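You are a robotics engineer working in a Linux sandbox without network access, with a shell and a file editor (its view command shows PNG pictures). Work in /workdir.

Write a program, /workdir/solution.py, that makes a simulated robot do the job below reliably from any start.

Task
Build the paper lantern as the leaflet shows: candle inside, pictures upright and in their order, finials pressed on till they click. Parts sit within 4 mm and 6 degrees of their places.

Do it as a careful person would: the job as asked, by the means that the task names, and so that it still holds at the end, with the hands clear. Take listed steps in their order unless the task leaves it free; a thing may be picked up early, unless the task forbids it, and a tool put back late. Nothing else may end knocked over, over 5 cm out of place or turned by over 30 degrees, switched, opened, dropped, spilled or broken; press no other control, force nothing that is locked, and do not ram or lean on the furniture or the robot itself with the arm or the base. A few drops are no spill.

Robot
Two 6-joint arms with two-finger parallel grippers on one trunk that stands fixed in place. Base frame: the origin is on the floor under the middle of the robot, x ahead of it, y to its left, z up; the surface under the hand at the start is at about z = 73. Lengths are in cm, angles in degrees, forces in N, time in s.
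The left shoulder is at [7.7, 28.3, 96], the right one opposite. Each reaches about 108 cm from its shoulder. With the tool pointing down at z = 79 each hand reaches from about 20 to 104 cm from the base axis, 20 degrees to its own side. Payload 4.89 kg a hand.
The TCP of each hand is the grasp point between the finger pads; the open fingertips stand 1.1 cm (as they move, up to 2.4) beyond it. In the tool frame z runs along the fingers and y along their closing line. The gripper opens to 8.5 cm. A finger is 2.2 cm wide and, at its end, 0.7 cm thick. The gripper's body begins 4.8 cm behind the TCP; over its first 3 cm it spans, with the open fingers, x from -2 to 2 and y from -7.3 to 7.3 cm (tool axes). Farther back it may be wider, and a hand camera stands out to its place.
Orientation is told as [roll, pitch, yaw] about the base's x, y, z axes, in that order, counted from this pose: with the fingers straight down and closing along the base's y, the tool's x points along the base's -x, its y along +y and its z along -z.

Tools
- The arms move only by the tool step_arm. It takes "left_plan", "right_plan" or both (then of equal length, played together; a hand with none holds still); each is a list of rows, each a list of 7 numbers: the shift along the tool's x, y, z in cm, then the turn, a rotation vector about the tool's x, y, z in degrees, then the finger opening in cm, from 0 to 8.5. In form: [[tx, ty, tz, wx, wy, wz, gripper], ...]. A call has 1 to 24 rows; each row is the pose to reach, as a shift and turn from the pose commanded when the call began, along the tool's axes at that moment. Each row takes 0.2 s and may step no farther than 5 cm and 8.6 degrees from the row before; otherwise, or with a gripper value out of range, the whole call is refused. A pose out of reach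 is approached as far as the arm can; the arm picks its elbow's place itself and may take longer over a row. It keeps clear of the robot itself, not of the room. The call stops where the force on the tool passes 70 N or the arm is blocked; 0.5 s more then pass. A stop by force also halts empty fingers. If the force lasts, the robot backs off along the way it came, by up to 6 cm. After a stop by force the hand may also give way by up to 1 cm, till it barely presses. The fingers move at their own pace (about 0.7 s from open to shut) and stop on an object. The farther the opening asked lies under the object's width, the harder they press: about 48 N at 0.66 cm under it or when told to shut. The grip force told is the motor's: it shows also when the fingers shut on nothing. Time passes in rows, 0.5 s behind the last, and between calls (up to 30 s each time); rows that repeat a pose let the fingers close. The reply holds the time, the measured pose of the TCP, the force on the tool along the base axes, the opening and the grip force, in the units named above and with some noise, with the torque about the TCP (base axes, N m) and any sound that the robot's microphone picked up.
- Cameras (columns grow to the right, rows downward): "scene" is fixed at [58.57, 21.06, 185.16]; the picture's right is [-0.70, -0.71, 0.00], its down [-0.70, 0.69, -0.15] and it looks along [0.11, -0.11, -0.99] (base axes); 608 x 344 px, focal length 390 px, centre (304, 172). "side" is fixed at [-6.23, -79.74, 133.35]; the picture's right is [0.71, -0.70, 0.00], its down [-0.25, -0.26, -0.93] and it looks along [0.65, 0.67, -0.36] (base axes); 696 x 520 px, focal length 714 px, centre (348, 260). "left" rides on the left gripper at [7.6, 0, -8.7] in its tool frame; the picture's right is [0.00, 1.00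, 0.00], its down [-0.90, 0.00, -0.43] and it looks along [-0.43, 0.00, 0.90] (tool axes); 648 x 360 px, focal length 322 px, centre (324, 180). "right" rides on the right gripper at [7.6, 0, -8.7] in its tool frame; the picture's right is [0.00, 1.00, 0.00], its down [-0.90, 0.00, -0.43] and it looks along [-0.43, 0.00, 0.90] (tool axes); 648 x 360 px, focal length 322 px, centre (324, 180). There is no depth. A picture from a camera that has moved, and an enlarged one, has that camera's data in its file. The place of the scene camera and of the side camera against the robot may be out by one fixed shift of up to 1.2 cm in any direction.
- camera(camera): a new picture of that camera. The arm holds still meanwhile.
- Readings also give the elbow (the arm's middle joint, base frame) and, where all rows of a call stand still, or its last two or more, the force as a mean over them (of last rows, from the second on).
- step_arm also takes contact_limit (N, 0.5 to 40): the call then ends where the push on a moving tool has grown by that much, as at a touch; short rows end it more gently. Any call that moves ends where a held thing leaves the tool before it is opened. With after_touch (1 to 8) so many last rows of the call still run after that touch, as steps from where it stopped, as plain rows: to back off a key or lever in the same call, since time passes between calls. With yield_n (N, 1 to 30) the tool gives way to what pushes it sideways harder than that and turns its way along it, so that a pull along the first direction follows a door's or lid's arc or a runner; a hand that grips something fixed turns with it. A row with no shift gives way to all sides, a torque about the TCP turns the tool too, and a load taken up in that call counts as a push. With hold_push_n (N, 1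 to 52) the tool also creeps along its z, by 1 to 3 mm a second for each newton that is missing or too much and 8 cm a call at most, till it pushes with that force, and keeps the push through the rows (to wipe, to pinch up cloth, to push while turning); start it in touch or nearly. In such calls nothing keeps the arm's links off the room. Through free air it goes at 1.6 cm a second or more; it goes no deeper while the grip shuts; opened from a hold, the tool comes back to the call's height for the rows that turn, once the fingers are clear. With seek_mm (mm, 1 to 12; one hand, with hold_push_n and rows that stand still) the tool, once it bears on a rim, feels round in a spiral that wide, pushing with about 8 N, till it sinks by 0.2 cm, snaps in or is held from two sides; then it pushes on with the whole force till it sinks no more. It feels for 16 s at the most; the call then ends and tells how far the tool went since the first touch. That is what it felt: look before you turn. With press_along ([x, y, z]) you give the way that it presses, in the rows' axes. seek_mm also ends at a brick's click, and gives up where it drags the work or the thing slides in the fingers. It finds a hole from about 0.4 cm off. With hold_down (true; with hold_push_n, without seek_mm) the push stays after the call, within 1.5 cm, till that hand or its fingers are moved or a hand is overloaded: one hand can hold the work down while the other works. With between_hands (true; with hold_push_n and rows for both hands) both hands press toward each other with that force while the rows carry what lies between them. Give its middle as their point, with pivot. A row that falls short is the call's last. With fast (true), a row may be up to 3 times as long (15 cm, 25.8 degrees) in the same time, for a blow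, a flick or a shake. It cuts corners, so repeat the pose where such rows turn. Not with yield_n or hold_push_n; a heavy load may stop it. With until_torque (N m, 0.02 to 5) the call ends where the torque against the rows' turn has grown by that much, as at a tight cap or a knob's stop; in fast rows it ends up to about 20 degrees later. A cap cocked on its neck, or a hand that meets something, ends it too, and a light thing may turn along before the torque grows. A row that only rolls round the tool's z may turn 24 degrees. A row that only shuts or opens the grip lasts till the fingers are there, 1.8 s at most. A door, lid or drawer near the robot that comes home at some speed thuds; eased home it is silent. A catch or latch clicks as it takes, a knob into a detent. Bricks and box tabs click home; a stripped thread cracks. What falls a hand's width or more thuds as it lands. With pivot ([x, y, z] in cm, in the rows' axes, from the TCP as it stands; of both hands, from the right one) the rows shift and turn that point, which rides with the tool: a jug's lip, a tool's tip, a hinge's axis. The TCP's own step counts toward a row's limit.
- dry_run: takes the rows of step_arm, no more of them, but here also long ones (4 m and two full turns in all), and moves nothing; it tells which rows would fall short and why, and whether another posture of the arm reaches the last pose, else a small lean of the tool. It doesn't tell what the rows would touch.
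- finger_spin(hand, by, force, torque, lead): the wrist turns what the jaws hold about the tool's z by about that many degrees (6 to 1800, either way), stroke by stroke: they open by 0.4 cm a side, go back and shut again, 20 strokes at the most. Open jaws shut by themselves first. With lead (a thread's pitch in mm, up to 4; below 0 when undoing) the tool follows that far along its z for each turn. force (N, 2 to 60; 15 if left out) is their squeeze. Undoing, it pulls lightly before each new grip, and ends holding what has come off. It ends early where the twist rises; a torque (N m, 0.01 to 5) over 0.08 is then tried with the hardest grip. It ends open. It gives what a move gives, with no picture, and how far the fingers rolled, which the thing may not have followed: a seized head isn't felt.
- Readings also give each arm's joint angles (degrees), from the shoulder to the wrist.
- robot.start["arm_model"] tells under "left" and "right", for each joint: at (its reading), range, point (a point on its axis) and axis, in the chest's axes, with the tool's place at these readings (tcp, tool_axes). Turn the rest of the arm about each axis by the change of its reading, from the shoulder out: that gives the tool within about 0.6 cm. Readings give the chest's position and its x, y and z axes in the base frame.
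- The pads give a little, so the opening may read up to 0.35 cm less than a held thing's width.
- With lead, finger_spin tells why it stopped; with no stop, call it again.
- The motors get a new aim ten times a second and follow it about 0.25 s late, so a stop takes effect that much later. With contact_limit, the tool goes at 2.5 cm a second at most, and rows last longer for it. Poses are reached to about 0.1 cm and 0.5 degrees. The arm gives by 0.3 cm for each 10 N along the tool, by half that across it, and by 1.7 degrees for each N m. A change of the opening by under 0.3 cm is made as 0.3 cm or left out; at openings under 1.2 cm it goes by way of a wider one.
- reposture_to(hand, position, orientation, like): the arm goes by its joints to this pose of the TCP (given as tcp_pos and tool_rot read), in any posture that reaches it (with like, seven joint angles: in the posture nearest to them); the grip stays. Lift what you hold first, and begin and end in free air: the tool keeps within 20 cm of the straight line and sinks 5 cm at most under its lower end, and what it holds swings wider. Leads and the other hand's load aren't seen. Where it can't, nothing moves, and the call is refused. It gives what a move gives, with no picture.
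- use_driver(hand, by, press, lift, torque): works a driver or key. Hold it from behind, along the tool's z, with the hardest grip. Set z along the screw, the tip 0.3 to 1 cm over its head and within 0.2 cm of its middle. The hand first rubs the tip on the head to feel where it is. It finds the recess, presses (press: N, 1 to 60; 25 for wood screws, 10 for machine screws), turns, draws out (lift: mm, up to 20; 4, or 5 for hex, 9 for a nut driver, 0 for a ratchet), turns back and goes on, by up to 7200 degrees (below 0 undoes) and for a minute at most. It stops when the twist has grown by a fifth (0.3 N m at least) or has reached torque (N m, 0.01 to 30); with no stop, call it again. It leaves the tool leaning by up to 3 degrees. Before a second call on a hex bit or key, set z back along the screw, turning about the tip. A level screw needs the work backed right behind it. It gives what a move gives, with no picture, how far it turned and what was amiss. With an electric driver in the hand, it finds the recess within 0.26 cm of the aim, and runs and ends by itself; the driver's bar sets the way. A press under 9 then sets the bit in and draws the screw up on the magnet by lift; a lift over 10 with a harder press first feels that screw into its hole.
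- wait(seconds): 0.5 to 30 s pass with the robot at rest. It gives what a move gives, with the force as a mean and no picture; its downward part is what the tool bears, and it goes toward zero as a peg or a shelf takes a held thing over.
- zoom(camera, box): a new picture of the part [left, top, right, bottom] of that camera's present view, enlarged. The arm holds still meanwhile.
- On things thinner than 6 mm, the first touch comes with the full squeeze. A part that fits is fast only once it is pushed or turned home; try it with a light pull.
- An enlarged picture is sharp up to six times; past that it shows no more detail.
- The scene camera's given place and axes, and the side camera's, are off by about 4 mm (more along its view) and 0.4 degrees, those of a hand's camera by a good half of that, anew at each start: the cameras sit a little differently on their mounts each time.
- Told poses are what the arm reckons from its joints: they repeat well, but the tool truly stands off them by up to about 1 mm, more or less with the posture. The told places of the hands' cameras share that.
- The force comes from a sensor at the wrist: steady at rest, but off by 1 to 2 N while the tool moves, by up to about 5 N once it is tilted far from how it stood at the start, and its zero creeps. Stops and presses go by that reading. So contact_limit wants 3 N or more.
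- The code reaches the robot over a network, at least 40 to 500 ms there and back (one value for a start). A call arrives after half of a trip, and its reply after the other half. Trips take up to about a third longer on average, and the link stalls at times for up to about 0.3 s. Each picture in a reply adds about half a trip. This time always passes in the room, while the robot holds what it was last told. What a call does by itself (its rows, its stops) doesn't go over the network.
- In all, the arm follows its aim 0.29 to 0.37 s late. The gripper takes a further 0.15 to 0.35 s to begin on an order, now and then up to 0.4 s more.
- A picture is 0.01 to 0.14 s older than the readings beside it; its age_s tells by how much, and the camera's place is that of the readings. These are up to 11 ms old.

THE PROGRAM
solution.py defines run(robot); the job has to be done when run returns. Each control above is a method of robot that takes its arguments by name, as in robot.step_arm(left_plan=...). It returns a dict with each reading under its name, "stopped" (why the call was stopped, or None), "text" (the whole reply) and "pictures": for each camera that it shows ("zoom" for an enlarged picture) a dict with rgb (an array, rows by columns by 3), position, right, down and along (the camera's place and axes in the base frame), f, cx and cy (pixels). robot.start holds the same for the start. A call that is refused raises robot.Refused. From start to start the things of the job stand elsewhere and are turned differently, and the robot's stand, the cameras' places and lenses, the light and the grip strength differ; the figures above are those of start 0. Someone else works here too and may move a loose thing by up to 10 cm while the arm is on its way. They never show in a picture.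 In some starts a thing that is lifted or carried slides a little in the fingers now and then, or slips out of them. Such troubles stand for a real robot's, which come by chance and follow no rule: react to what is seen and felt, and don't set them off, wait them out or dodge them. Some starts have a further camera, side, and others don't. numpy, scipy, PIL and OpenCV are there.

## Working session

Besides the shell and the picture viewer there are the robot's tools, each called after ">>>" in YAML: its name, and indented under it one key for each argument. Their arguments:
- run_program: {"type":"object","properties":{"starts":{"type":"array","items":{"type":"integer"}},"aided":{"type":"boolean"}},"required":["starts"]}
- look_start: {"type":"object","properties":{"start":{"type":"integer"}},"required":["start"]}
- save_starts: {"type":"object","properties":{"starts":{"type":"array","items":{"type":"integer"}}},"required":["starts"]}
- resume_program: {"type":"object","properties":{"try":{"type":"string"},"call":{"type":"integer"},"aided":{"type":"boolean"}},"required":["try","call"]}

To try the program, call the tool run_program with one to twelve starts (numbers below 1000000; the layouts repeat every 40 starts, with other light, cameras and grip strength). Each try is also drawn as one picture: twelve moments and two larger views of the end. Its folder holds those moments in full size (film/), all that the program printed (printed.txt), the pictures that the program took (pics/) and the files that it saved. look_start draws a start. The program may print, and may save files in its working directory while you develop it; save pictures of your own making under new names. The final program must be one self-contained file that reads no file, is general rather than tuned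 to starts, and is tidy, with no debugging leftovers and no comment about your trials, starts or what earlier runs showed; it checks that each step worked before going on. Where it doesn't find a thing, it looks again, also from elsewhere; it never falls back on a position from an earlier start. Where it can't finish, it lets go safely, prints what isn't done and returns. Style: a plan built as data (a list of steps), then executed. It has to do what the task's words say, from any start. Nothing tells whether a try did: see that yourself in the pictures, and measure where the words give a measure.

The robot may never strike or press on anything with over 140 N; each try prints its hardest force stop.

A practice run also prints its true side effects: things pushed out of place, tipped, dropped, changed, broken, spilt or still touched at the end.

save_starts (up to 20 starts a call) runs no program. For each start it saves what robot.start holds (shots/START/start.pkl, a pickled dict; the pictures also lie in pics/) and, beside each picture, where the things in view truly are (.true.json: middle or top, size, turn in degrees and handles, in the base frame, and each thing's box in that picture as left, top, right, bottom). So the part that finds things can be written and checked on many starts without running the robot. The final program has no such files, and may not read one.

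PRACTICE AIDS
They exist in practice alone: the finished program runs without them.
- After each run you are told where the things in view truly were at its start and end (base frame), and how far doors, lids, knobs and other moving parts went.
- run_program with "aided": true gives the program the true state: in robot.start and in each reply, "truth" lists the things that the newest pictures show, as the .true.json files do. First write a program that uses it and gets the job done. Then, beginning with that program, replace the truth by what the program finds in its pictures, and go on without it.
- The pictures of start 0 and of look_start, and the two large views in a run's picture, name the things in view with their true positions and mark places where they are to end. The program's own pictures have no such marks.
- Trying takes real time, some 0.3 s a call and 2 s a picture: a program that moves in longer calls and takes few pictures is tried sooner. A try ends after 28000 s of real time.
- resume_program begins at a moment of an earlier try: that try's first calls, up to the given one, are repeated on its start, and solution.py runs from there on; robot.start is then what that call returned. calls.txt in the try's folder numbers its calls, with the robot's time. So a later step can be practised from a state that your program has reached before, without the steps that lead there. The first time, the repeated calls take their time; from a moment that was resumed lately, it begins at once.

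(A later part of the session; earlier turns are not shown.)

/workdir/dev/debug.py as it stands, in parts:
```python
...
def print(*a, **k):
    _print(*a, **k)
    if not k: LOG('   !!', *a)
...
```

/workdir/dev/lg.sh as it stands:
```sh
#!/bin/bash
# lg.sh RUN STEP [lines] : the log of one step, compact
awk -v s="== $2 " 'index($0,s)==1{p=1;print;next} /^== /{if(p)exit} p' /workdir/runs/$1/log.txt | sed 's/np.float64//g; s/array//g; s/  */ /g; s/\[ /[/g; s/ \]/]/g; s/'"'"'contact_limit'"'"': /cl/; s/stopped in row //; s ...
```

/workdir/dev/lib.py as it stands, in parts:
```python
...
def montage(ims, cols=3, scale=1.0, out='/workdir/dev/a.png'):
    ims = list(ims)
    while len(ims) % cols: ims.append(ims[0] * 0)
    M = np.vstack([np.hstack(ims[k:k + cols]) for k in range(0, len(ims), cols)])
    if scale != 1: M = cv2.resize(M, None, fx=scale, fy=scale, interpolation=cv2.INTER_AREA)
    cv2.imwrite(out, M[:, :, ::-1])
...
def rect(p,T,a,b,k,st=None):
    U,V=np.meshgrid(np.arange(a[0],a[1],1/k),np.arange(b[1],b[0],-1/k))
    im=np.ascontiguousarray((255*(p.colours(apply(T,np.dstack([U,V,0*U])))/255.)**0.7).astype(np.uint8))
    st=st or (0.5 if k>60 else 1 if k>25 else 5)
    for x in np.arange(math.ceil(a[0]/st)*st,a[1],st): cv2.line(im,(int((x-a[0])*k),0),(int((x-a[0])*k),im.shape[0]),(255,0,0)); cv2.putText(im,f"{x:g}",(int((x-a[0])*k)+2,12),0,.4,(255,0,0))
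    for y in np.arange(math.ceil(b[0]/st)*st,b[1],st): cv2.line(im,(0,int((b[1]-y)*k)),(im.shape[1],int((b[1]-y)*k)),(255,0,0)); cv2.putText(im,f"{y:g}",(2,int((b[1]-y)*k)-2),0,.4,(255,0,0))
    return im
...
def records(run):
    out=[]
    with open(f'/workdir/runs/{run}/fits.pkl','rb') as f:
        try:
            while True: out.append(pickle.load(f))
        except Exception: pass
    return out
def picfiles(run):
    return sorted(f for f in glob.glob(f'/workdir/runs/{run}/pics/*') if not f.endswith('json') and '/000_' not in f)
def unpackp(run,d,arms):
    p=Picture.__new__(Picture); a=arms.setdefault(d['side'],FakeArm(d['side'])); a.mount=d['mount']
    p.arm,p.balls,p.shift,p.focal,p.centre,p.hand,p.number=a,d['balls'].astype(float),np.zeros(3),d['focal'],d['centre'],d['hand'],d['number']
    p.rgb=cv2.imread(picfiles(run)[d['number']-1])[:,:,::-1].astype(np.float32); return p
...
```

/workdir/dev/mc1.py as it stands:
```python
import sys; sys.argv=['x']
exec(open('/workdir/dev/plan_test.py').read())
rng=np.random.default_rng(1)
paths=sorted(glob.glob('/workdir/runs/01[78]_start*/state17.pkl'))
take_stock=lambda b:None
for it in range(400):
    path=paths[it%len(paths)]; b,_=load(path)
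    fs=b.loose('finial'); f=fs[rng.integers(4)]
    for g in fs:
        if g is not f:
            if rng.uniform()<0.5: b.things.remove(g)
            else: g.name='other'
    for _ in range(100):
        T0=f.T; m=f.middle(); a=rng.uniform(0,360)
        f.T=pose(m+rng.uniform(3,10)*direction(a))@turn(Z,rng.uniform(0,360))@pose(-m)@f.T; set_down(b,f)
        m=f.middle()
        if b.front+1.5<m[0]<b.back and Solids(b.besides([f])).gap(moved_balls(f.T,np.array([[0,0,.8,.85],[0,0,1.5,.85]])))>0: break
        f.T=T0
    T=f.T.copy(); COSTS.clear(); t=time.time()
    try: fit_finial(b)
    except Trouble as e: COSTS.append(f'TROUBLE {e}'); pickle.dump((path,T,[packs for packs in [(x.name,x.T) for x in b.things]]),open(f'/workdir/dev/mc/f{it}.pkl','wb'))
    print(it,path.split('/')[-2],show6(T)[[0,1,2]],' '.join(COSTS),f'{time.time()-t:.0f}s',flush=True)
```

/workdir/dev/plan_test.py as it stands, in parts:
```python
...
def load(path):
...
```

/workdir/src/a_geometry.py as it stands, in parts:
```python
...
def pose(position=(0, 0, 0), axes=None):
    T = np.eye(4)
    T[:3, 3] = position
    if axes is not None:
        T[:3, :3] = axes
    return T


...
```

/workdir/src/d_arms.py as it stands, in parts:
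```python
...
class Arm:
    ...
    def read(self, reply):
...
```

>>> run_program:
  starts: [97,98,100,101,102,103,104,106,108,109,110,112]

```text
start 97: the program ran to its end; ended at 1361 s after 614 calls; force stops 0; side effects: none; picture: runs/019_start97/film.png
truly, at the start (base frame, cm): lantern plinth middle [90.4, 11.4, 74.8], turned -109.0 degrees; lantern post middle [90.2, 48.7, 84.0], turned -85.0 degrees; lantern post middle [90.7, 42.7, 84.0], turned -85.0 degrees; lantern post middle [91.2, 36.7, 84.0], turned -85.0 degrees; lantern post middle [91.7, 30.7, 84.0], turned -85.0 degrees; plum panel middle [70.3, -14.8, 80.1], turned -87.0 degrees; lattice strip middle [78.9, -27.2, 75.1], turned -87.0 degrees; orchid panel middle [78.3, -14.4, 80.1], turned -87.0 degrees; lattice strip middle [74.9, -27.4, 75.1], turned -87.0 degrees; chrysanthemum panel middle [66.3, -15.1, 80.1], turned -87.0 degrees; lattice strip middle [70.9, -27.6, 75.1], turned -87.0 degrees; bamboo panel middle [74.3, -14.6, 80.1], turned -87.0 degrees; lattice strip middle [66.9, -27.9, 75.1], turned -87.0 degrees; candle holder middle [83.3, 46.3, 74.5], turned 178.0 degrees; battery candle middle [66.5, 48.8, 77.4], turned 15.0 degrees; top frame middle [88.6, -25.2, 74.9], turned -87.0 degrees
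truly, at the end (base frame, cm): lantern plinth middle [69.2, 6.0, 74.8], turned -98.0 degrees; lantern post middle [64.5, 12.2, 84.7], turned -99.0 degrees; lantern post middle [63.0, 1.3, 84.7], turned -98.0 degrees; lantern post middle [75.4, 10.6, 84.7], turned -98.0 degrees; lantern post middle [73.9, -0.3, 84.7], turned -99.0 degrees; plum panel middle [63.8, 6.7, 82.7], turned -98.0 degrees; lattice strip middle [70.0, 11.4, 91.1], turned -8.0 degrees; orchid panel middle [68.4, 0.5, 82.7], turned 172.0 degrees; lattice strip middle [74.7, 5.2, 91.1], turned -98.0 degrees; chrysanthemum panel middle [74.7, 5.2, 82.7], turned -98.0 degrees; lattice strip middle [68.4, 0.5, 91.1], turned -8.0 degrees; bamboo panel middle [70.0, 11.4, 82.7], turned -8.0 degrees; lattice strip middle [63.8, 6.7, 91.1], turned -98.0 degrees; candle holder middle [69.1, 5.9, 77.1], turned 141.0 degrees; battery candle middle [69.1, 5.9, 80.5], turned -24.0 degrees; top frame middle [69.2, 6.0, 93.5], turned -99.0 degrees
the plinth is not between the fingers: looking for it
the lantern is built

start 98: the program ran to its end; ended at 1205 s after 617 calls; force stops 0; side effects: none; picture: runs/019_start98/film.png
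truly, at the start (base frame, cm): lantern plinth middle [91.1, 10.6, 74.8], turned -66.0 degrees; lantern post middle [97.6, 51.4, 84.0], turned -90.0 degrees; lantern post middle [97.6, 45.4, 84.0], turned -90.0 degrees; lantern post middle [97.6, 39.4, 84.0], turned -90.0 degrees; lantern post middle [97.6, 33.4, 84.0], turned -90.0 degrees; plum panel middle [76.7, -11.0, 80.1], turned -85.0 degrees; lattice strip middle [85.5, -23.2, 75.1], turned -85.0 degrees; orchid panel middle [84.6, -10.4, 80.1], turned -85.0 degrees; lattice strip middle [81.5, -23.5, 75.1], turned -85.0 degrees; chrysanthemum panel middle [72.7, -11.4, 80.1], turned -85.0 degrees; lattice strip middle [77.5, -23.8, 75.1], turned -85.0 degrees; bamboo panel middle [80.6, -10.7, 80.1], turned -85.0 degrees; lattice strip middle [73.6, -24.1, 75.1], turned -85.0 degrees; candle holder middle [74.5, 40.8, 74.5], turned 87.0 degrees; battery candle middle [75.2, 49.6, 77.4], turned -150.0 degrees; top frame middle [95.2, -21.0, 74.9], turned -85.0 degrees
truly, at the end (base frame, cm): lantern plinth middle [74.2, 9.6, 74.8], turned -98.0 degrees; lantern post middle [69.5, 15.8, 84.7], turned -98.0 degrees; lantern post middle [68.0, 4.9, 84.7], turned -98.0 degrees; lantern post middle [80.4, 14.3, 84.7], turned -98.0 degrees; lantern post middle [78.9, 3.4, 84.7], turned -98.0 degrees; plum panel middle [68.8, 10.4, 82.7], turned -98.0 degrees; lattice strip middle [75.0, 15.1, 91.1], turned -8.0 degrees; orchid panel middle [73.5, 4.1, 82.7], turned -8.0 degrees; lattice strip middle [79.7, 8.9, 91.1], turned -98.0 degrees; chrysanthemum panel middle [79.7, 8.9, 82.7], turned -98.0 degrees; lattice strip middle [73.5, 4.2, 91.1], turned -8.0 degrees; bamboo panel middle [75.0, 15.0, 82.7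], turned -8.0 degrees; lattice strip middle [68.8, 10.4, 91.1], turned -98.0 degrees; candle holder middle [74.3, 9.6, 77.1], turned 54.0 degrees; battery candle middle [74.3, 9.6, 80.5], turned 173.0 degrees; top frame middle [74.1, 9.6, 93.5], turned -98.0 degrees
the lantern is built

start 100: the program ran to its end; ended at 1067 s after 562 calls; force stops 0; side effects: none; picture: runs/019_start100/film.png
truly, at the start (base frame, cm): lantern plinth middle [81.6, -4.0, 74.8], turned -88.0 degrees; lantern post middle [92.0, 39.5, 84.0], turned -90.0 degrees; lantern post middle [92.0, 33.5, 84.0], turned -90.0 degrees; lantern post middle [92.0, 27.5, 84.0], turned -90.0 degrees; lantern post middle [92.0, 21.5, 84.0], turned -90.0 degrees; plum panel middle [70.2, -27.5, 80.1], turned -92.0 degrees; lattice strip middle [77.5, -40.7, 75.1], turned -92.0 degrees; orchid panel middle [78.2, -27.9, 80.1], turned -92.0 degrees; lattice strip middle [73.5, -40.5, 75.1], turned -92.0 degrees; chrysanthemum panel middle [66.2, -27.4, 80.1], turned -92.0 degrees; lattice strip middle [69.5, -40.3, 75.1], turned -92.0 degrees; bamboo panel middle [74.2, -27.7, 80.1], turned -92.0 degrees; lattice strip middle [65.5, -40.2, 75.1], turned -92.0 degrees; candle holder middle [73.8, 48.2, 74.1], turned 97.0 degrees; battery candle middle [85.6, 48.0, 77.0], turned -104.0 degrees; top frame middle [87.4, -39.7, 74.9], turned -92.0 degrees
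truly, at the end (base frame, cm): lantern plinth middle [69.0, -7.1, 74.8], turned -106.0 degrees; lantern post middle [65.2, -0.2, 84.7], turned -106.0 degrees; lantern post middle [62.2, -10.9, 84.7], turned -106.0 degrees; lantern post middle [75.8, -3.3, 84.7], turned -106.0 degrees; lantern post middle [72.8, -13.9, 84.7], turned -106.0 degrees; plum panel middle [63.7, -5.5, 82.7], turned -106.0 degrees; lattice strip middle [70.4, -1.8, 91.1], turned -16.0 degrees; orchid panel middle [67.5, -12.4, 82.7], turned -16.0 degrees; lattice strip middle [74.3, -8.6, 91.1], turned -106.0 degrees; chrysanthemum panel middle [74.3, -8.5, 82.7], turned -106.0 degrees; lattice strip middle [67.5, -12.4, 91.1], turned -16.0 degrees; bamboo panel middle [70.4, -1.8, 82.7], turned -16.0 degrees; lattice strip middle [63.7, -5.5, 91.1], turned -106.0 degrees; candle holder middle [69.0, -7.1, 77.1], turned 21.0 degrees; battery candle middle [69.0, -7.1, 80.5], turned -165.0 degrees; top frame middle [69.0, -7.0, 93.5], turned -106.0 degrees
the lantern is built

start 101: the program ran to its end; ended at 1345 s after 604 calls; force stops 0; side effects: none; picture: runs/019_start101/film.png
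truly, at the start (base frame, cm): lantern plinth middle [89.4, 9.6, 74.8], turned -162.0 degrees; lantern post middle [92.0, 49.5, 84.0], turned -90.0 degrees; lantern post middle [92.0, 43.5, 84.0], turned -90.0 degrees; lantern post middle [92.0, 37.5, 84.0], turned -90.0 degrees; lantern post middle [92.0, 31.5, 84.0], turned -90.0 degrees; plum panel middle [68.8, -17.2, 80.1], turned -87.0 degrees; lattice strip middle [77.3, -29.6, 75.1], turned -87.0 degrees; orchid panel middle [76.8, -16.8, 80.1], turned -87.0 degrees; lattice strip middle [73.3, -29.8, 75.1], turned -87.0 degrees; chrysanthemum panel middle [64.8, -17.4, 80.1], turned -87.0 degrees; lattice strip middle [69.3, -30.0, 75.1], turned -87.0 degrees; bamboo panel middle [72.8, -17.0, 80.1], turned -87.0 degrees; lattice strip middle [65.3, -30.2, 75.1], turned -87.0 degrees; candle holder middle [68.9, 42.6, 74.5], turned -91.0 degrees; battery candle middle [65.0, 58.7, 77.0], turned 13.0 degrees; top frame middle [87.0, -27.7, 74.9], turned -87.0 degrees
truly, at the end (base frame, cm): lantern plinth middle [69.4, 3.6, 74.8], turned 171.0 degrees; lantern post middle [64.9, 9.9, 84.7], turned -100.0 degrees; lantern post middle [63.1, -0.9, 84.7], turned -99.0 degrees; lantern post middle [75.7, 8.1, 84.7], turned -99.0 degrees; lantern post middle [73.9, -2.8, 84.7], turned -99.0 degrees; plum panel middle [64.0, 4.5, 82.7], turned -100.0 degrees; lattice strip middle [70.3, 9.0, 91.1], turned -10.0 degrees; orchid panel middle [68.5, -1.8, 82.7], turned 170.0 degrees; lattice strip middle [74.8, 2.6, 91.1], turned -100.0 degrees; chrysanthemum panel middle [74.9, 2.7, 82.7], turned -100.0 degrees; lattice strip middle [68.5, -1.8, 91.1], turned -10.0 degrees; bamboo panel middle [70.4, 9.0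, 82.7], turned -9.0 degrees; lattice strip middle [64.0, 4.5, 91.1], turned -100.0 degrees; candle holder middle [69.4, 3.6, 77.1], turned -131.0 degrees; battery candle middle [69.5, 3.6, 80.5], turned -41.0 degrees; top frame middle [69.3, 3.6, 93.5], turned -100.0 degrees
the lantern is built

start 102: the program ran to its end; ended at 1058 s after 486 calls; force stops 0; side effects: none; picture: runs/019_start102/film.png
truly, at the start (base frame, cm): lantern plinth middle [75.7, -0.8, 74.8], turned -2.0 degrees; lantern post middle [93.8, 39.6, 84.0], turned -88.0 degrees; lantern post middle [94.0, 33.6, 84.0], turned -88.0 degrees; lantern post middle [94.3, 27.6, 84.0], turned -88.0 degrees; lantern post middle [94.6, 21.6, 84.0], turned -88.0 degrees; plum panel middle [69.9, -26.2, 80.1], turned -86.0 degrees; lattice strip middle [78.6, -38.4, 75.1], turned -86.0 degrees; orchid panel middle [77.9, -25.7, 80.1], turned -86.0 degrees; lattice strip middle [74.6, -38.7, 75.1], turned -86.0 degrees; chrysanthemum panel middle [65.9, -26.4, 80.1], turned -86.0 degrees; lattice strip middle [70.6, -39.0, 75.1], turned -86.0 degrees; bamboo panel middle [73.9, -25.9, 80.1], turned -86.0 degrees; lattice strip middle [66.6, -39.2, 75.1], turned -86.0 degrees; candle holder middle [84.8, 33.8, 74.5], turned 136.0 degrees; battery candle middle [67.8, 32.8, 77.4], turned -74.0 degrees; top frame middle [88.2, -36.4, 74.9], turned -86.0 degrees
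truly, at the end (base frame, cm): lantern plinth middle [69.2, -5.7, 74.8], turned -14.0 degrees; lantern post middle [65.2, 1.0, 84.7], turned -104.0 degrees; lantern post middle [62.5, -9.7, 84.7], turned -104.0 degrees; lantern post middle [73.2, -12.4, 84.7], turned -104.0 degrees; lantern post middle [75.9, -1.7, 84.7], turned -104.0 degrees; plum panel middle [63.9, -4.4, 82.7], turned -104.0 degrees; lattice strip middle [70.5, -0.3, 91.1], turned -14.0 degrees; orchid panel middle [67.8, -11.1, 82.7], turned -14.0 degrees; lattice strip middle [74.6, -7.0, 91.1], turned -104.0 degrees; chrysanthemum panel middle [74.6, -7.1, 82.7], turned -104.0 degrees; lattice strip middle [67.8, -11.1, 91.1], turned -14.0 degrees; bamboo panel middle [70.5, -0.3, 82.7], turned -14.0 degrees; lattice strip middle [63.8, -4.3, 91.1], turned -104.0 degrees; candle holder middle [69.2, -5.7, 77.1], turned 106.0 degrees; battery candle middle [69.3, -5.7, 80.5], turned -107.0 degrees; top frame middle [73.7, -21.0, 76.4], turned -86.0 degrees
the frame has left the fingers: looking for it
stopped at 'top frame': not found: frame
not done: top frame, finial 1, finial 2, finial 3, finial 4, lid

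start 103: the program ran to its end; ended at 1451 s after 619 calls; force stops 0; side effects: none; picture: runs/019_start103/film.png
truly, at the start (base frame, cm): lantern plinth middle [76.7, -2.7, 74.8], turned 5.0 degrees; lantern post middle [92.0, 39.5, 84.0], turned -90.0 degrees; lantern post middle [92.0, 33.5, 84.0], turned -90.0 degrees; lantern post middle [92.0, 27.5, 84.0], turned -90.0 degrees; lantern post middle [92.0, 21.5, 84.0], turned -90.0 degrees; plum panel middle [71.1, -25.9, 80.1], turned -86.0 degrees; lattice strip middle [79.8, -38.1, 75.1], turned -86.0 degrees; orchid panel middle [79.1, -25.4, 80.1], turned -86.0 degrees; lattice strip middle [75.8, -38.4, 75.1], turned -86.0 degrees; chrysanthemum panel middle [67.1, -26.1, 80.1], turned -86.0 degrees; lattice strip middle [71.8, -38.6, 75.1], turned -86.0 degrees; bamboo panel middle [75.1, -25.6, 80.1], turned -86.0 degrees; lattice strip middle [67.8, -38.9, 75.1], turned -86.0 degrees; candle holder middle [86.0, 20.4, 74.5], turned -66.0 degrees; battery candle middle [76.2, 41.7, 77.4], turned -67.0 degrees; top frame middle [89.4, -36.1, 74.9], turned -86.0 degrees
truly, at the end (base frame, cm): lantern plinth middle [69.2, -5.8, 74.8], turned -15.0 degrees; lantern post middle [65.4, 0.9, 84.7], turned -105.0 degrees; lantern post middle [62.5, -9.7, 84.7], turned -105.0 degrees; lantern post middle [76.0, -2.0, 84.7], turned -105.0 degrees; lantern post middle [73.2, -12.5, 84.7], turned -105.0 degrees; plum panel middle [63.9, -4.4, 82.7], turned -105.0 degrees; lattice strip middle [63.9, -4.4, 91.1], turned -105.0 degrees; orchid panel middle [67.8, -11.2, 82.7], turned -15.0 degrees; lattice strip middle [70.7, -0.5, 91.1], turned -15.0 degrees; chrysanthemum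 panel middle [74.6, -7.3, 82.7], turned -105.0 degrees; lattice strip middle [74.6, -7.3, 91.1], turned -105.0 degrees; bamboo panel middle [70.7, -0.5, 82.7], turned -15.0 degrees; lattice strip middle [67.8, -11.1, 91.1], turned -15.0 degrees; candle holder middle [69.2, -5.9, 77.1], turned -97.0 degrees; battery candle middle [69.3, -5.8, 80.5], turned -113.0 degrees; top frame middle [69.2, -5.8, 93.5], turned -105.0 degrees
the holder is not as it was: looking for it
the lantern is built

start 104: the program ran to its end; ended at 1208 s after 667 calls; force stops 0; side effects: none; picture: runs/019_start104/film.png
truly, at the start (base frame, cm): lantern plinth middle [80.3, 4.0, 74.8], turned -16.0 degrees; lantern post middle [92.0, 44.5, 84.0], turned -90.0 degrees; lantern post middle [92.0, 38.5, 84.0], turned -90.0 degrees; lantern post middle [92.0, 32.5, 84.0], turned -90.0 degrees; lantern post middle [92.0, 26.5, 84.0], turned -90.0 degrees; plum panel middle [72.5, -20.9, 80.1], turned -96.0 degrees; lattice strip middle [79.0, -34.5, 75.1], turned -96.0 degrees; orchid panel middle [80.5, -21.7, 80.1], turned -96.0 degrees; lattice strip middle [75.0, -34.0, 75.1], turned -96.0 degrees; chrysanthemum panel middle [68.6, -20.4, 80.1], turned -96.0 degrees; lattice strip middle [71.0, -33.6, 75.1], turned -96.0 degrees; bamboo panel middle [76.5, -21.3, 80.1], turned -96.0 degrees; lattice strip middle [67.0, -33.2, 75.1], turned -96.0 degrees; candle holder middle [84.2, 27.7, 74.5], turned 12.0 degrees; battery candle middle [67.3, 31.3, 77.4], turned 116.0 degrees; top frame middle [88.9, -34.1, 74.9], turned -96.0 degrees
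truly, at the end (base frame, cm): lantern plinth middle [69.2, -0.1, 74.8], turned -12.0 degrees; lantern post middle [64.9, 6.4, 84.7], turned -102.0 degrees; lantern post middle [62.7, -4.3, 84.7], turned -101.0 degrees; lantern post middle [75.7, 4.2, 84.7], turned -102.0 degrees; lantern post middle [73.4, -6.6, 84.7], turned -102.0 degrees; plum panel middle [63.8, 1.0, 82.7], turned -101.0 degrees; lattice strip middle [63.8, 1.0, 91.1], turned -102.0 degrees; orchid panel middle [68.1, -5.5, 82.7], turned 168.0 degrees; lattice strip middle [70.3, 5.3, 91.1], turned -12.0 degrees; chrysanthemum panel middle [74.6, -1.2, 82.7], turned -102.0 degrees; lattice strip middle [74.6, -1.2, 91.1], turned -101.0 degrees; bamboo panel middle [70.3, 5.3, 82.7], turned -12.0 degrees; lattice strip middle [68.1, -5.5, 91.1], turned -12.0 degrees; candle holder middle [69.1, -0.1, 77.1], turned -14.0 degrees; battery candle middle [69.1, 0.0, 80.5], turned 89.0 degrees; top frame middle [69.1, -0.1, 93.5], turned -102.0 degrees
the finial is not as it was: looking for it
the lantern is built

start 106: the program ran to its end; ended at 1068 s after 569 calls; force stops 0; side effects: none; picture: runs/019_start106/film.png
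truly, at the start (base frame, cm): lantern plinth middle [87.7, 7.1, 74.8], turned 1.0 degrees; lantern post middle [97.0, 49.5, 84.0], turned -90.0 degrees; lantern post middle [97.0, 43.5, 84.0], turned -90.0 degrees; lantern post middle [97.0, 37.5, 84.0], turned -90.0 degrees; lantern post middle [97.0, 31.5, 84.0], turned -90.0 degrees; plum panel middle [74.3, -16.3, 80.1], turned -87.0 degrees; lattice strip middle [82.9, -28.7, 75.1], turned -87.0 degrees; orchid panel middle [82.3, -15.9, 80.1], turned -87.0 degrees; lattice strip middle [78.9, -28.9, 75.1], turned -87.0 degrees; chrysanthemum panel middle [70.4, -16.5, 80.1], turned -87.0 degrees; lattice strip middle [74.9, -29.1, 75.1], turned -87.0 degrees; bamboo panel middle [78.3, -16.1, 80.1], turned -87.0 degrees; lattice strip middle [70.9, -29.3, 75.1], turned -87.0 degrees; candle holder middle [86.9, 43.7, 74.5], turned 25.0 degrees; battery candle middle [91.5, 51.0, 77.4], turned -148.0 degrees; top frame middle [92.6, -26.7, 74.9], turned -87.0 degrees
truly, at the end (base frame, cm): lantern plinth middle [74.2, 4.1, 74.8], turned -11.0 degrees; lantern post middle [69.8, 10.5, 84.7], turned -101.0 degrees; lantern post middle [67.8, -0.3, 84.7], turned -101.0 degrees; lantern post middle [80.6, 8.4, 84.7], turned -101.0 degrees; lantern post middle [78.6, -2.4, 84.7], turned -101.0 degrees; plum panel middle [68.8, 5.1, 82.7], turned -101.0 degrees; lattice strip middle [79.6, 3.0, 91.1], turned -101.0 degrees; orchid panel middle [73.2, -1.4, 82.7], turned 169.0 degrees; lattice strip middle [75.3, 9.5, 91.1], turned -11.0 degrees; chrysanthemum panel middle [79.6, 3.0, 82.7], turned -101.0 degrees; lattice strip middle [73.2, -1.4, 91.1], turned -11.0 degrees; bamboo panel middle [75.2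, 9.4, 82.7], turned 169.0 degrees; lattice strip middle [68.8, 5.2, 91.1], turned -101.0 degrees; candle holder middle [74.2, 4.1, 77.1], turned -15.0 degrees; battery candle middle [74.2, 4.1, 80.5], turned 171.0 degrees; top frame middle [74.2, 4.0, 93.5], turned -101.0 degrees
the lantern is built

start 108: the program ran to its end; ended at 1115 s after 580 calls; force stops 0; side effects: none; picture: runs/019_start108/film.png
truly, at the start (base frame, cm): lantern plinth middle [78.7, -4.7, 74.8], turned 2.0 degrees; lantern post middle [90.5, 39.6, 84.0], turned -88.0 degrees; lantern post middle [90.7, 33.6, 84.0], turned -88.0 degrees; lantern post middle [90.8, 27.6, 84.0], turned -88.0 degrees; lantern post middle [91.0, 21.6, 84.0], turned -88.0 degrees; plum panel middle [70.2, -27.6, 80.1], turned -91.0 degrees; lattice strip middle [77.8, -40.5, 75.1], turned -91.0 degrees; orchid panel middle [78.2, -27.8, 80.1], turned -91.0 degrees; lattice strip middle [73.8, -40.5, 75.1], turned -91.0 degrees; chrysanthemum panel middle [66.2, -27.5, 80.1], turned -91.0 degrees; lattice strip middle [69.8, -40.4, 75.1], turned -91.0 degrees; bamboo panel middle [74.2, -27.7, 80.1], turned -91.0 degrees; lattice strip middle [65.8, -40.3, 75.1], turned -91.0 degrees; candle holder middle [85.2, 32.7, 74.5], turned -62.0 degrees; battery candle middle [66.5, 48.5, 77.0], turned 83.0 degrees; top frame middle [87.6, -39.3, 74.9], turned -91.0 degrees
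truly, at the end (base frame, cm): lantern plinth middle [69.1, -6.7, 74.8], turned -16.0 degrees; lantern post middle [65.3, 0.0, 84.7], turned -107.0 degrees; lantern post middle [62.3, -10.5, 84.7], turned -106.0 degrees; lantern post middle [75.8, -2.9, 84.7], turned -106.0 degrees; lantern post middle [72.9, -13.5, 84.7], turned -106.0 degrees; plum panel middle [63.8, -5.2, 82.7], turned -106.0 degrees; lattice strip middle [70.6, -1.5, 91.1], turned -16.0 degrees; orchid panel middle [67.6, -12.1, 82.7], turned -16.0 degrees; lattice strip middle [74.4, -8.2, 91.1], turned -106.0 degrees; chrysanthemum panel middle [74.4, -8.2, 82.7], turned -106.0 degrees; lattice strip middle [67.6, -12.0, 91.1], turned -16.0 degrees; bamboo panel middle [70.6, -1.5, 82.7], turned -15.0 degrees; lattice strip middle [63.8, -5.2, 91.1], turned -106.0 degrees; candle holder middle [69.1, -6.8, 77.1], turned -92.0 degrees; battery candle middle [69.0, -6.8, 80.5], turned 7.0 degrees; top frame middle [69.1, -6.8, 93.5], turned -106.0 degrees
the lantern is built

start 109: the program ran to its end; ended at 1108 s after 598 calls; force stops 0; side effects: none; picture: runs/019_start109/film.png
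truly, at the start (base frame, cm): lantern plinth middle [77.5, 3.6, 74.8], turned 100.0 degrees; lantern post middle [90.4, 43.2, 84.0], turned -91.0 degrees; lantern post middle [90.3, 37.2, 84.0], turned -91.0 degrees; lantern post middle [90.2, 31.2, 84.0], turned -91.0 degrees; lantern post middle [90.2, 25.2, 84.0], turned -91.0 degrees; plum panel middle [70.5, -21.7, 80.1], turned -92.0 degrees; lattice strip middle [78.0, -34.7, 75.1], turned -92.0 degrees; orchid panel middle [78.5, -21.9, 80.1], turned -92.0 degrees; lattice strip middle [74.0, -34.6, 75.1], turned -92.0 degrees; chrysanthemum panel middle [66.5, -21.6, 80.1], turned -92.0 degrees; lattice strip middle [70.0, -34.5, 75.1], turned -92.0 degrees; bamboo panel middle [74.5, -21.8, 80.1], turned -92.0 degrees; lattice strip middle [66.0, -34.3, 75.1], turned -92.0 degrees; candle holder middle [79.2, 42.5, 74.5], turned 156.0 degrees; battery candle middle [67.8, 53.2, 77.0], turned -70.0 degrees; top frame middle [87.9, -33.5, 74.9], turned -92.0 degrees
truly, at the end (base frame, cm): lantern plinth middle [69.3, -1.4, 74.8], turned 78.0 degrees; lantern post middle [65.1, 5.2, 84.7], turned -103.0 degrees; lantern post middle [62.8, -5.6, 84.7], turned -102.0 degrees; lantern post middle [75.9, 2.8, 84.7], turned -102.0 degrees; lantern post middle [73.6, -7.9, 84.7], turned -102.0 degrees; plum panel middle [63.9, -0.2, 82.7], turned -102.0 degrees; lattice strip middle [63.9, -0.2, 91.1], turned -102.0 degrees; orchid panel middle [68.2, -6.8, 82.7], turned 168.0 degrees; lattice strip middle [70.4, 4.0, 91.1], turned -12.0 degrees; chrysanthemum panel middle [74.7, -2.6, 82.7], turned -102.0 degrees; lattice strip middle [74.8, -2.6, 91.1], turned -102.0 degrees; bamboo panel middle [70.4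, 4.0, 82.7], turned -12.0 degrees; lattice strip middle [68.2, -6.8, 91.1], turned -12.0 degrees; candle holder middle [69.4, -1.4, 77.1], turned 114.0 degrees; battery candle middle [69.3, -1.4, 80.5], turned -136.0 degrees; top frame middle [69.3, -1.4, 93.5], turned -102.0 degrees
the finial is not between the fingers: looking for it
the lantern is built

start 110: the program ran to its end; ended at 1327 s after 631 calls; force stops 0; side effects: none; picture: runs/019_start110/film.png
truly, at the start (base frame, cm): lantern plinth middle [81.2, 9.1, 74.8], turned -43.0 degrees; lantern post middle [97.0, 44.5, 84.0], turned -90.0 degrees; lantern post middle [97.0, 38.5, 84.0], turned -90.0 degrees; lantern post middle [97.0, 32.5, 84.0], turned -90.0 degrees; lantern post middle [97.0, 26.5, 84.0], turned -90.0 degrees; plum panel middle [78.0, -19.5, 80.1], turned -106.0 degrees; lattice strip middle [82.1, -34.0, 75.1], turned -106.0 degrees; orchid panel middle [85.7, -21.7, 80.1], turned -106.0 degrees; lattice strip middle [78.3, -32.9, 75.1], turned -106.0 degrees; chrysanthemum panel middle [74.1, -18.4, 80.1], turned -106.0 degrees; lattice strip middle [74.4, -31.8, 75.1], turned -106.0 degrees; bamboo panel middle [81.8, -20.6, 80.1], turned -106.0 degrees; lattice strip middle [70.6, -30.7, 75.1], turned -106.0 degrees; candle holder middle [81.3, 51.7, 74.1], turned 164.0 degrees; battery candle middle [78.6, 41.2, 77.4], turned -59.0 degrees; top frame middle [91.9, -35.2, 74.9], turned -106.0 degrees
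truly, at the end (base frame, cm): lantern plinth middle [74.1, 2.1, 74.8], turned -14.0 degrees; lantern post middle [70.1, 8.7, 84.7], turned -103.0 degrees; lantern post middle [67.5, -2.0, 84.7], turned -104.0 degrees; lantern post middle [80.8, 6.1, 84.7], turned -104.0 degrees; lantern post middle [78.2, -4.6, 84.7], turned -103.0 degrees; plum panel middle [68.8, 3.4, 82.7], turned -104.0 degrees; lattice strip middle [68.8, 3.4, 91.1], turned -104.0 degrees; orchid panel middle [72.8, -3.3, 82.7], turned 166.0 degrees; lattice strip middle [75.5, 7.5, 91.1], turned -14.0 degrees; chrysanthemum panel middle [79.5, 0.8, 82.7], turned -104.0 degrees; lattice strip middle [79.5, 0.7, 91.1], turned -104.0 degrees; bamboo panel middle [75.5, 7.4, 82.7], turned -14.0 degrees; lattice strip middle [72.8, -3.3, 91.1], turned -13.0 degrees; candle holder middle [74.1, 2.1, 77.1], turned 111.0 degrees; battery candle middle [74.1, 2.1, 80.5], turned -88.0 degrees; top frame middle [74.1, 2.1, 93.5], turned -104.0 degrees
the lantern is built

start 112: the program ran to its end; ended at 1153 s after 597 calls; force stops 0; side effects: none; picture: runs/019_start112/film.png
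truly, at the start (base frame, cm): lantern plinth middle [85.1, 4.8, 74.8], turned -44.0 degrees; lantern post middle [97.0, 44.5, 84.0], turned -90.0 degrees; lantern post middle [97.0, 38.5, 84.0], turned -90.0 degrees; lantern post middle [97.0, 32.5, 84.0], turned -90.0 degrees; lantern post middle [97.0, 26.5, 84.0], turned -90.0 degrees; plum panel middle [77.1, -23.3, 80.1], turned -101.0 degrees; lattice strip middle [82.3, -37.4, 75.1], turned -101.0 degrees; orchid panel middle [84.9, -24.9, 80.1], turned -101.0 degrees; lattice strip middle [78.4, -36.6, 75.1], turned -101.0 degrees; chrysanthemum panel middle [73.1, -22.6, 80.1], turned -101.0 degrees; lattice strip middle [74.5, -35.9, 75.1], turned -101.0 degrees; bamboo panel middle [81.0, -24.1, 80.1], turned -101.0 degrees; lattice strip middle [70.5, -35.1, 75.1], turned -101.0 degrees; candle holder middle [75.4, 53.7, 74.1], turned -168.0 degrees; battery candle middle [82.2, 36.9, 77.4], turned 63.0 degrees; top frame middle [92.2, -37.9, 74.9], turned -101.0 degrees
truly, at the end (base frame, cm): lantern plinth middle [74.3, -2.2, 74.8], turned -16.0 degrees; lantern post middle [70.5, 4.6, 84.7], turned -106.0 degrees; lantern post middle [67.5, -5.9, 84.7], turned -106.0 degrees; lantern post middle [81.1, 1.6, 84.7], turned -106.0 degrees; lantern post middle [78.1, -9.0, 84.7], turned -106.0 degrees; plum panel middle [69.0, -0.7, 82.7], turned -106.0 degrees; lattice strip middle [69.0, -0.7, 91.1], turned -106.0 degrees; orchid panel middle [72.8, -7.5, 82.7], turned 164.0 degrees; lattice strip middle [75.8, 3.1, 91.1], turned -16.0 degrees; chrysanthemum panel middle [79.6, -3.8, 82.7], turned -106.0 degrees; lattice strip middle [79.5, -3.8, 91.1], turned -106.0 degrees; bamboo panel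 middle [75.8, 3.1, 82.7], turned -16.0 degrees; lattice strip middle [72.8, -7.5, 91.1], turned -16.0 degrees; candle holder middle [74.2, -2.2, 77.1], turned 101.0 degrees; battery candle middle [74.2, -2.2, 80.5], turned 33.0 degrees; top frame middle [74.3, -2.2, 93.5], turned -106.0 degrees
the lantern is built
```

```bash
cd /workdir; wc -l dev/mc1.txt; grep -c LAY dev/mc1.txt; grep TROUBLE dev/mc1.txt | head -20; pgrep -f mc1.py; dev/lg.sh 019_start102 16 22 150; python - <<'E'
exec(open('/workdir/dev/lib.py').read())
run='019_start102'
f=picfiles(run); r=[x for x in records(run) if x.get('likely')=='sought' and x['pics'][-1]['number']>100]
n=[x['pics'][-1]['number'] for x in r]; print(n)
montage([cv2.resize(cv2.imread(f[k-1])[:,:,::-1],(648,360)) for k in n[:4]],2)
E
```

```text
400 dev/mc1.txt
179
146 017_start67 [93.3  23.33 73.9 ] TROUBLE there is no way to bring the finial to its seat 22s
276 018_start89 [93.4  55.04 73.9 ] TROUBLE there is no way to bring the finial to its seat 26s
318 018_start92 [73.97 42.45 73.9 ] TROUBLE there is no way to bring the finial to its seat 15s
== 16 top frame call 419 t=881 real=1640
 move frame ((0.28),'right',([0. ,5.42,2.29,0. ,0. ,0.]),0) 0.1s
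 #420 l n=13 g=8.5 -> [50.08,48.02,112.97] [-0.2,-0.1,0.1] o=8.52 F=[-0.4,-0.5,0.4] 
 #421 r n=15 g=8.5 -> [87.99,-31.04,83.26] [0.1,0.2,3.9] o=8.52 F=[-0.6,0.2,0.6] 
 fit136 [140] frame 0.94 [0.12 -0.05 0.01 0. 0. -0.02]
 #423 r n=3 g=6.0 -> [88.07,-30.96,83.27] [0.1,0.2,3.9] o=6.01 F=[-0.8,-0.3,0.2] 
 #424 r n=18 g=6.0 {cl7} -> [88.09,-30.99,76.8] [0.1,0.2,3.9] o=6.01 F=[-0.2,-0.3,0.6] 
 fit137 [141] frame 0.90 [-0. 0.01 0. 0. 0. 0.01]
 #426 r n=2 g=0.0 -> [88.09,-31.0,76.83] [0.2,0.2,3.9] o=4.0 F=[-0.3,-0.1,0.2] 
 #427 r n=9 g=0.0 {cl15} -> [88.08,-30.96,80.77] [0.0,0.0,3.9] o=4.0 F=[-0.5,-0.7,-1.4] 
 #428 r n=13 g=0.0 -> [74.81,-6.16,101.94] [-0.1,-0.1,-14.1] o=0.0 F=[-0.1,-0.4,0.4] 10 (right hand): the held thing left the tool heard: thud
 !! the frame has left the fingers: looking for it
 #429 l n=2 g=8.5 -> [50.08,48.03,112.98] [-0.2,-0.1,0.1] o=8.52 F=[-0.5,0.4,0.3] 
 #430 r n=2 g=2.5 -> [74.81,-6.16,101.94] [-0.1,-0.1,-14.1] o=2.48 F=[-0.1,-0.3,0.2] 
 #431 r n=9 g=8.5 -> [85.67,-35.01,93.23] [-0.2,-9.9,-30.2] o=8.52 F=[-0.4,0.2,-0.4] 
 fit138 [142] frame 0.30 [0.01 -0.08 0. 0. 0. 0.1]
 #433 r n=9 g=8.5 -> [69.45,-11.28,106.76] [-0.5,0.2,0.0] o=8.52 F=[0.0,-0.3,0.6] 
 likely FRAME [143] (74.2,-21.0,6):0.19 (73.4,-10.4,3):0.12 (73.8,-18.8,3):0.12 (62.4,-21.4,-3):0.10 1.0s
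 fit139 [144] sought 0.41 [-0.22 -0.21 0. 0. 0. -2.]
 fit140 [144] sought 0.41 [-0.22 -0.21 0. 0. 0. -2.]
 #436 r n=4 g=8.5 -> [59.37,-11.37,100.81] [-0.3,-2.8,-0.1] o=8.52 F=[0.0,-0.6,0.1] 
 likely FRAME [143,145] (75.0,-21.4,3):0.19 (66.6,-19.8,0):0.16 (66.6,-17.4,0):0.15 (66.6,0.2,0):0.15 3.2s
[143, 145, 148, 150, 153, 157, 158, 162, 167]
```

View /workdir/dev/a.png

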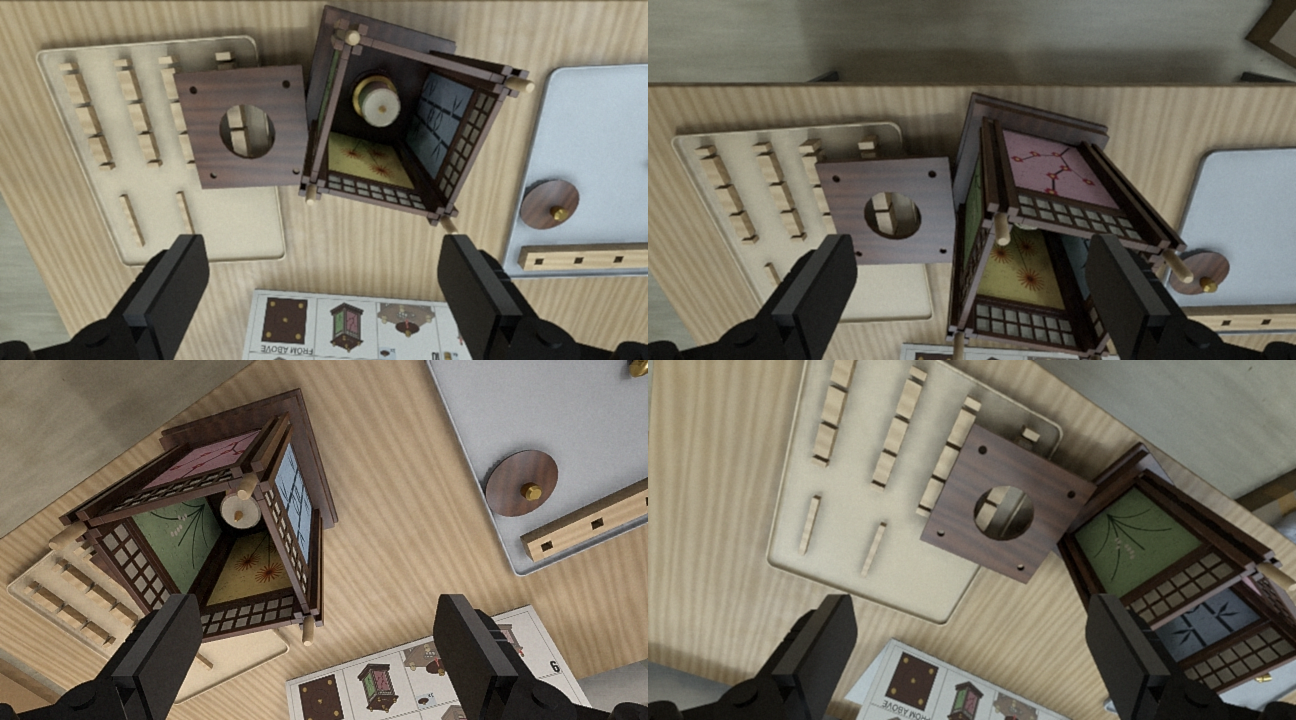

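```bash
cd /workdir; cat > dev/t33.py <<'E'
exec(open('/workdir/dev/lib.py').read())
run='019_start102'
d=pickle.load(open(f'/workdir/runs/{run}/state16.pkl','rb'))
rack=[t[2] for t in d['things'] if t[0]=='rack'][0]
recs=[x for x in records(run) if x.get('likely')=='sought' and x['pics'][-1]['number']>100]
ims=[]
for k,h in ((0,2.0),(3,2.0),(3,1.4),(3,3.4)):
    p=unpackp(run,recs[k]['pics'][-1],{})
    ims.append(rect(p,rack@pose((0,0,h)),(-4,31),(-21,8),19,2))
montage(ims,2)
E
python dev/t33.py
```

```text
(no output)
```

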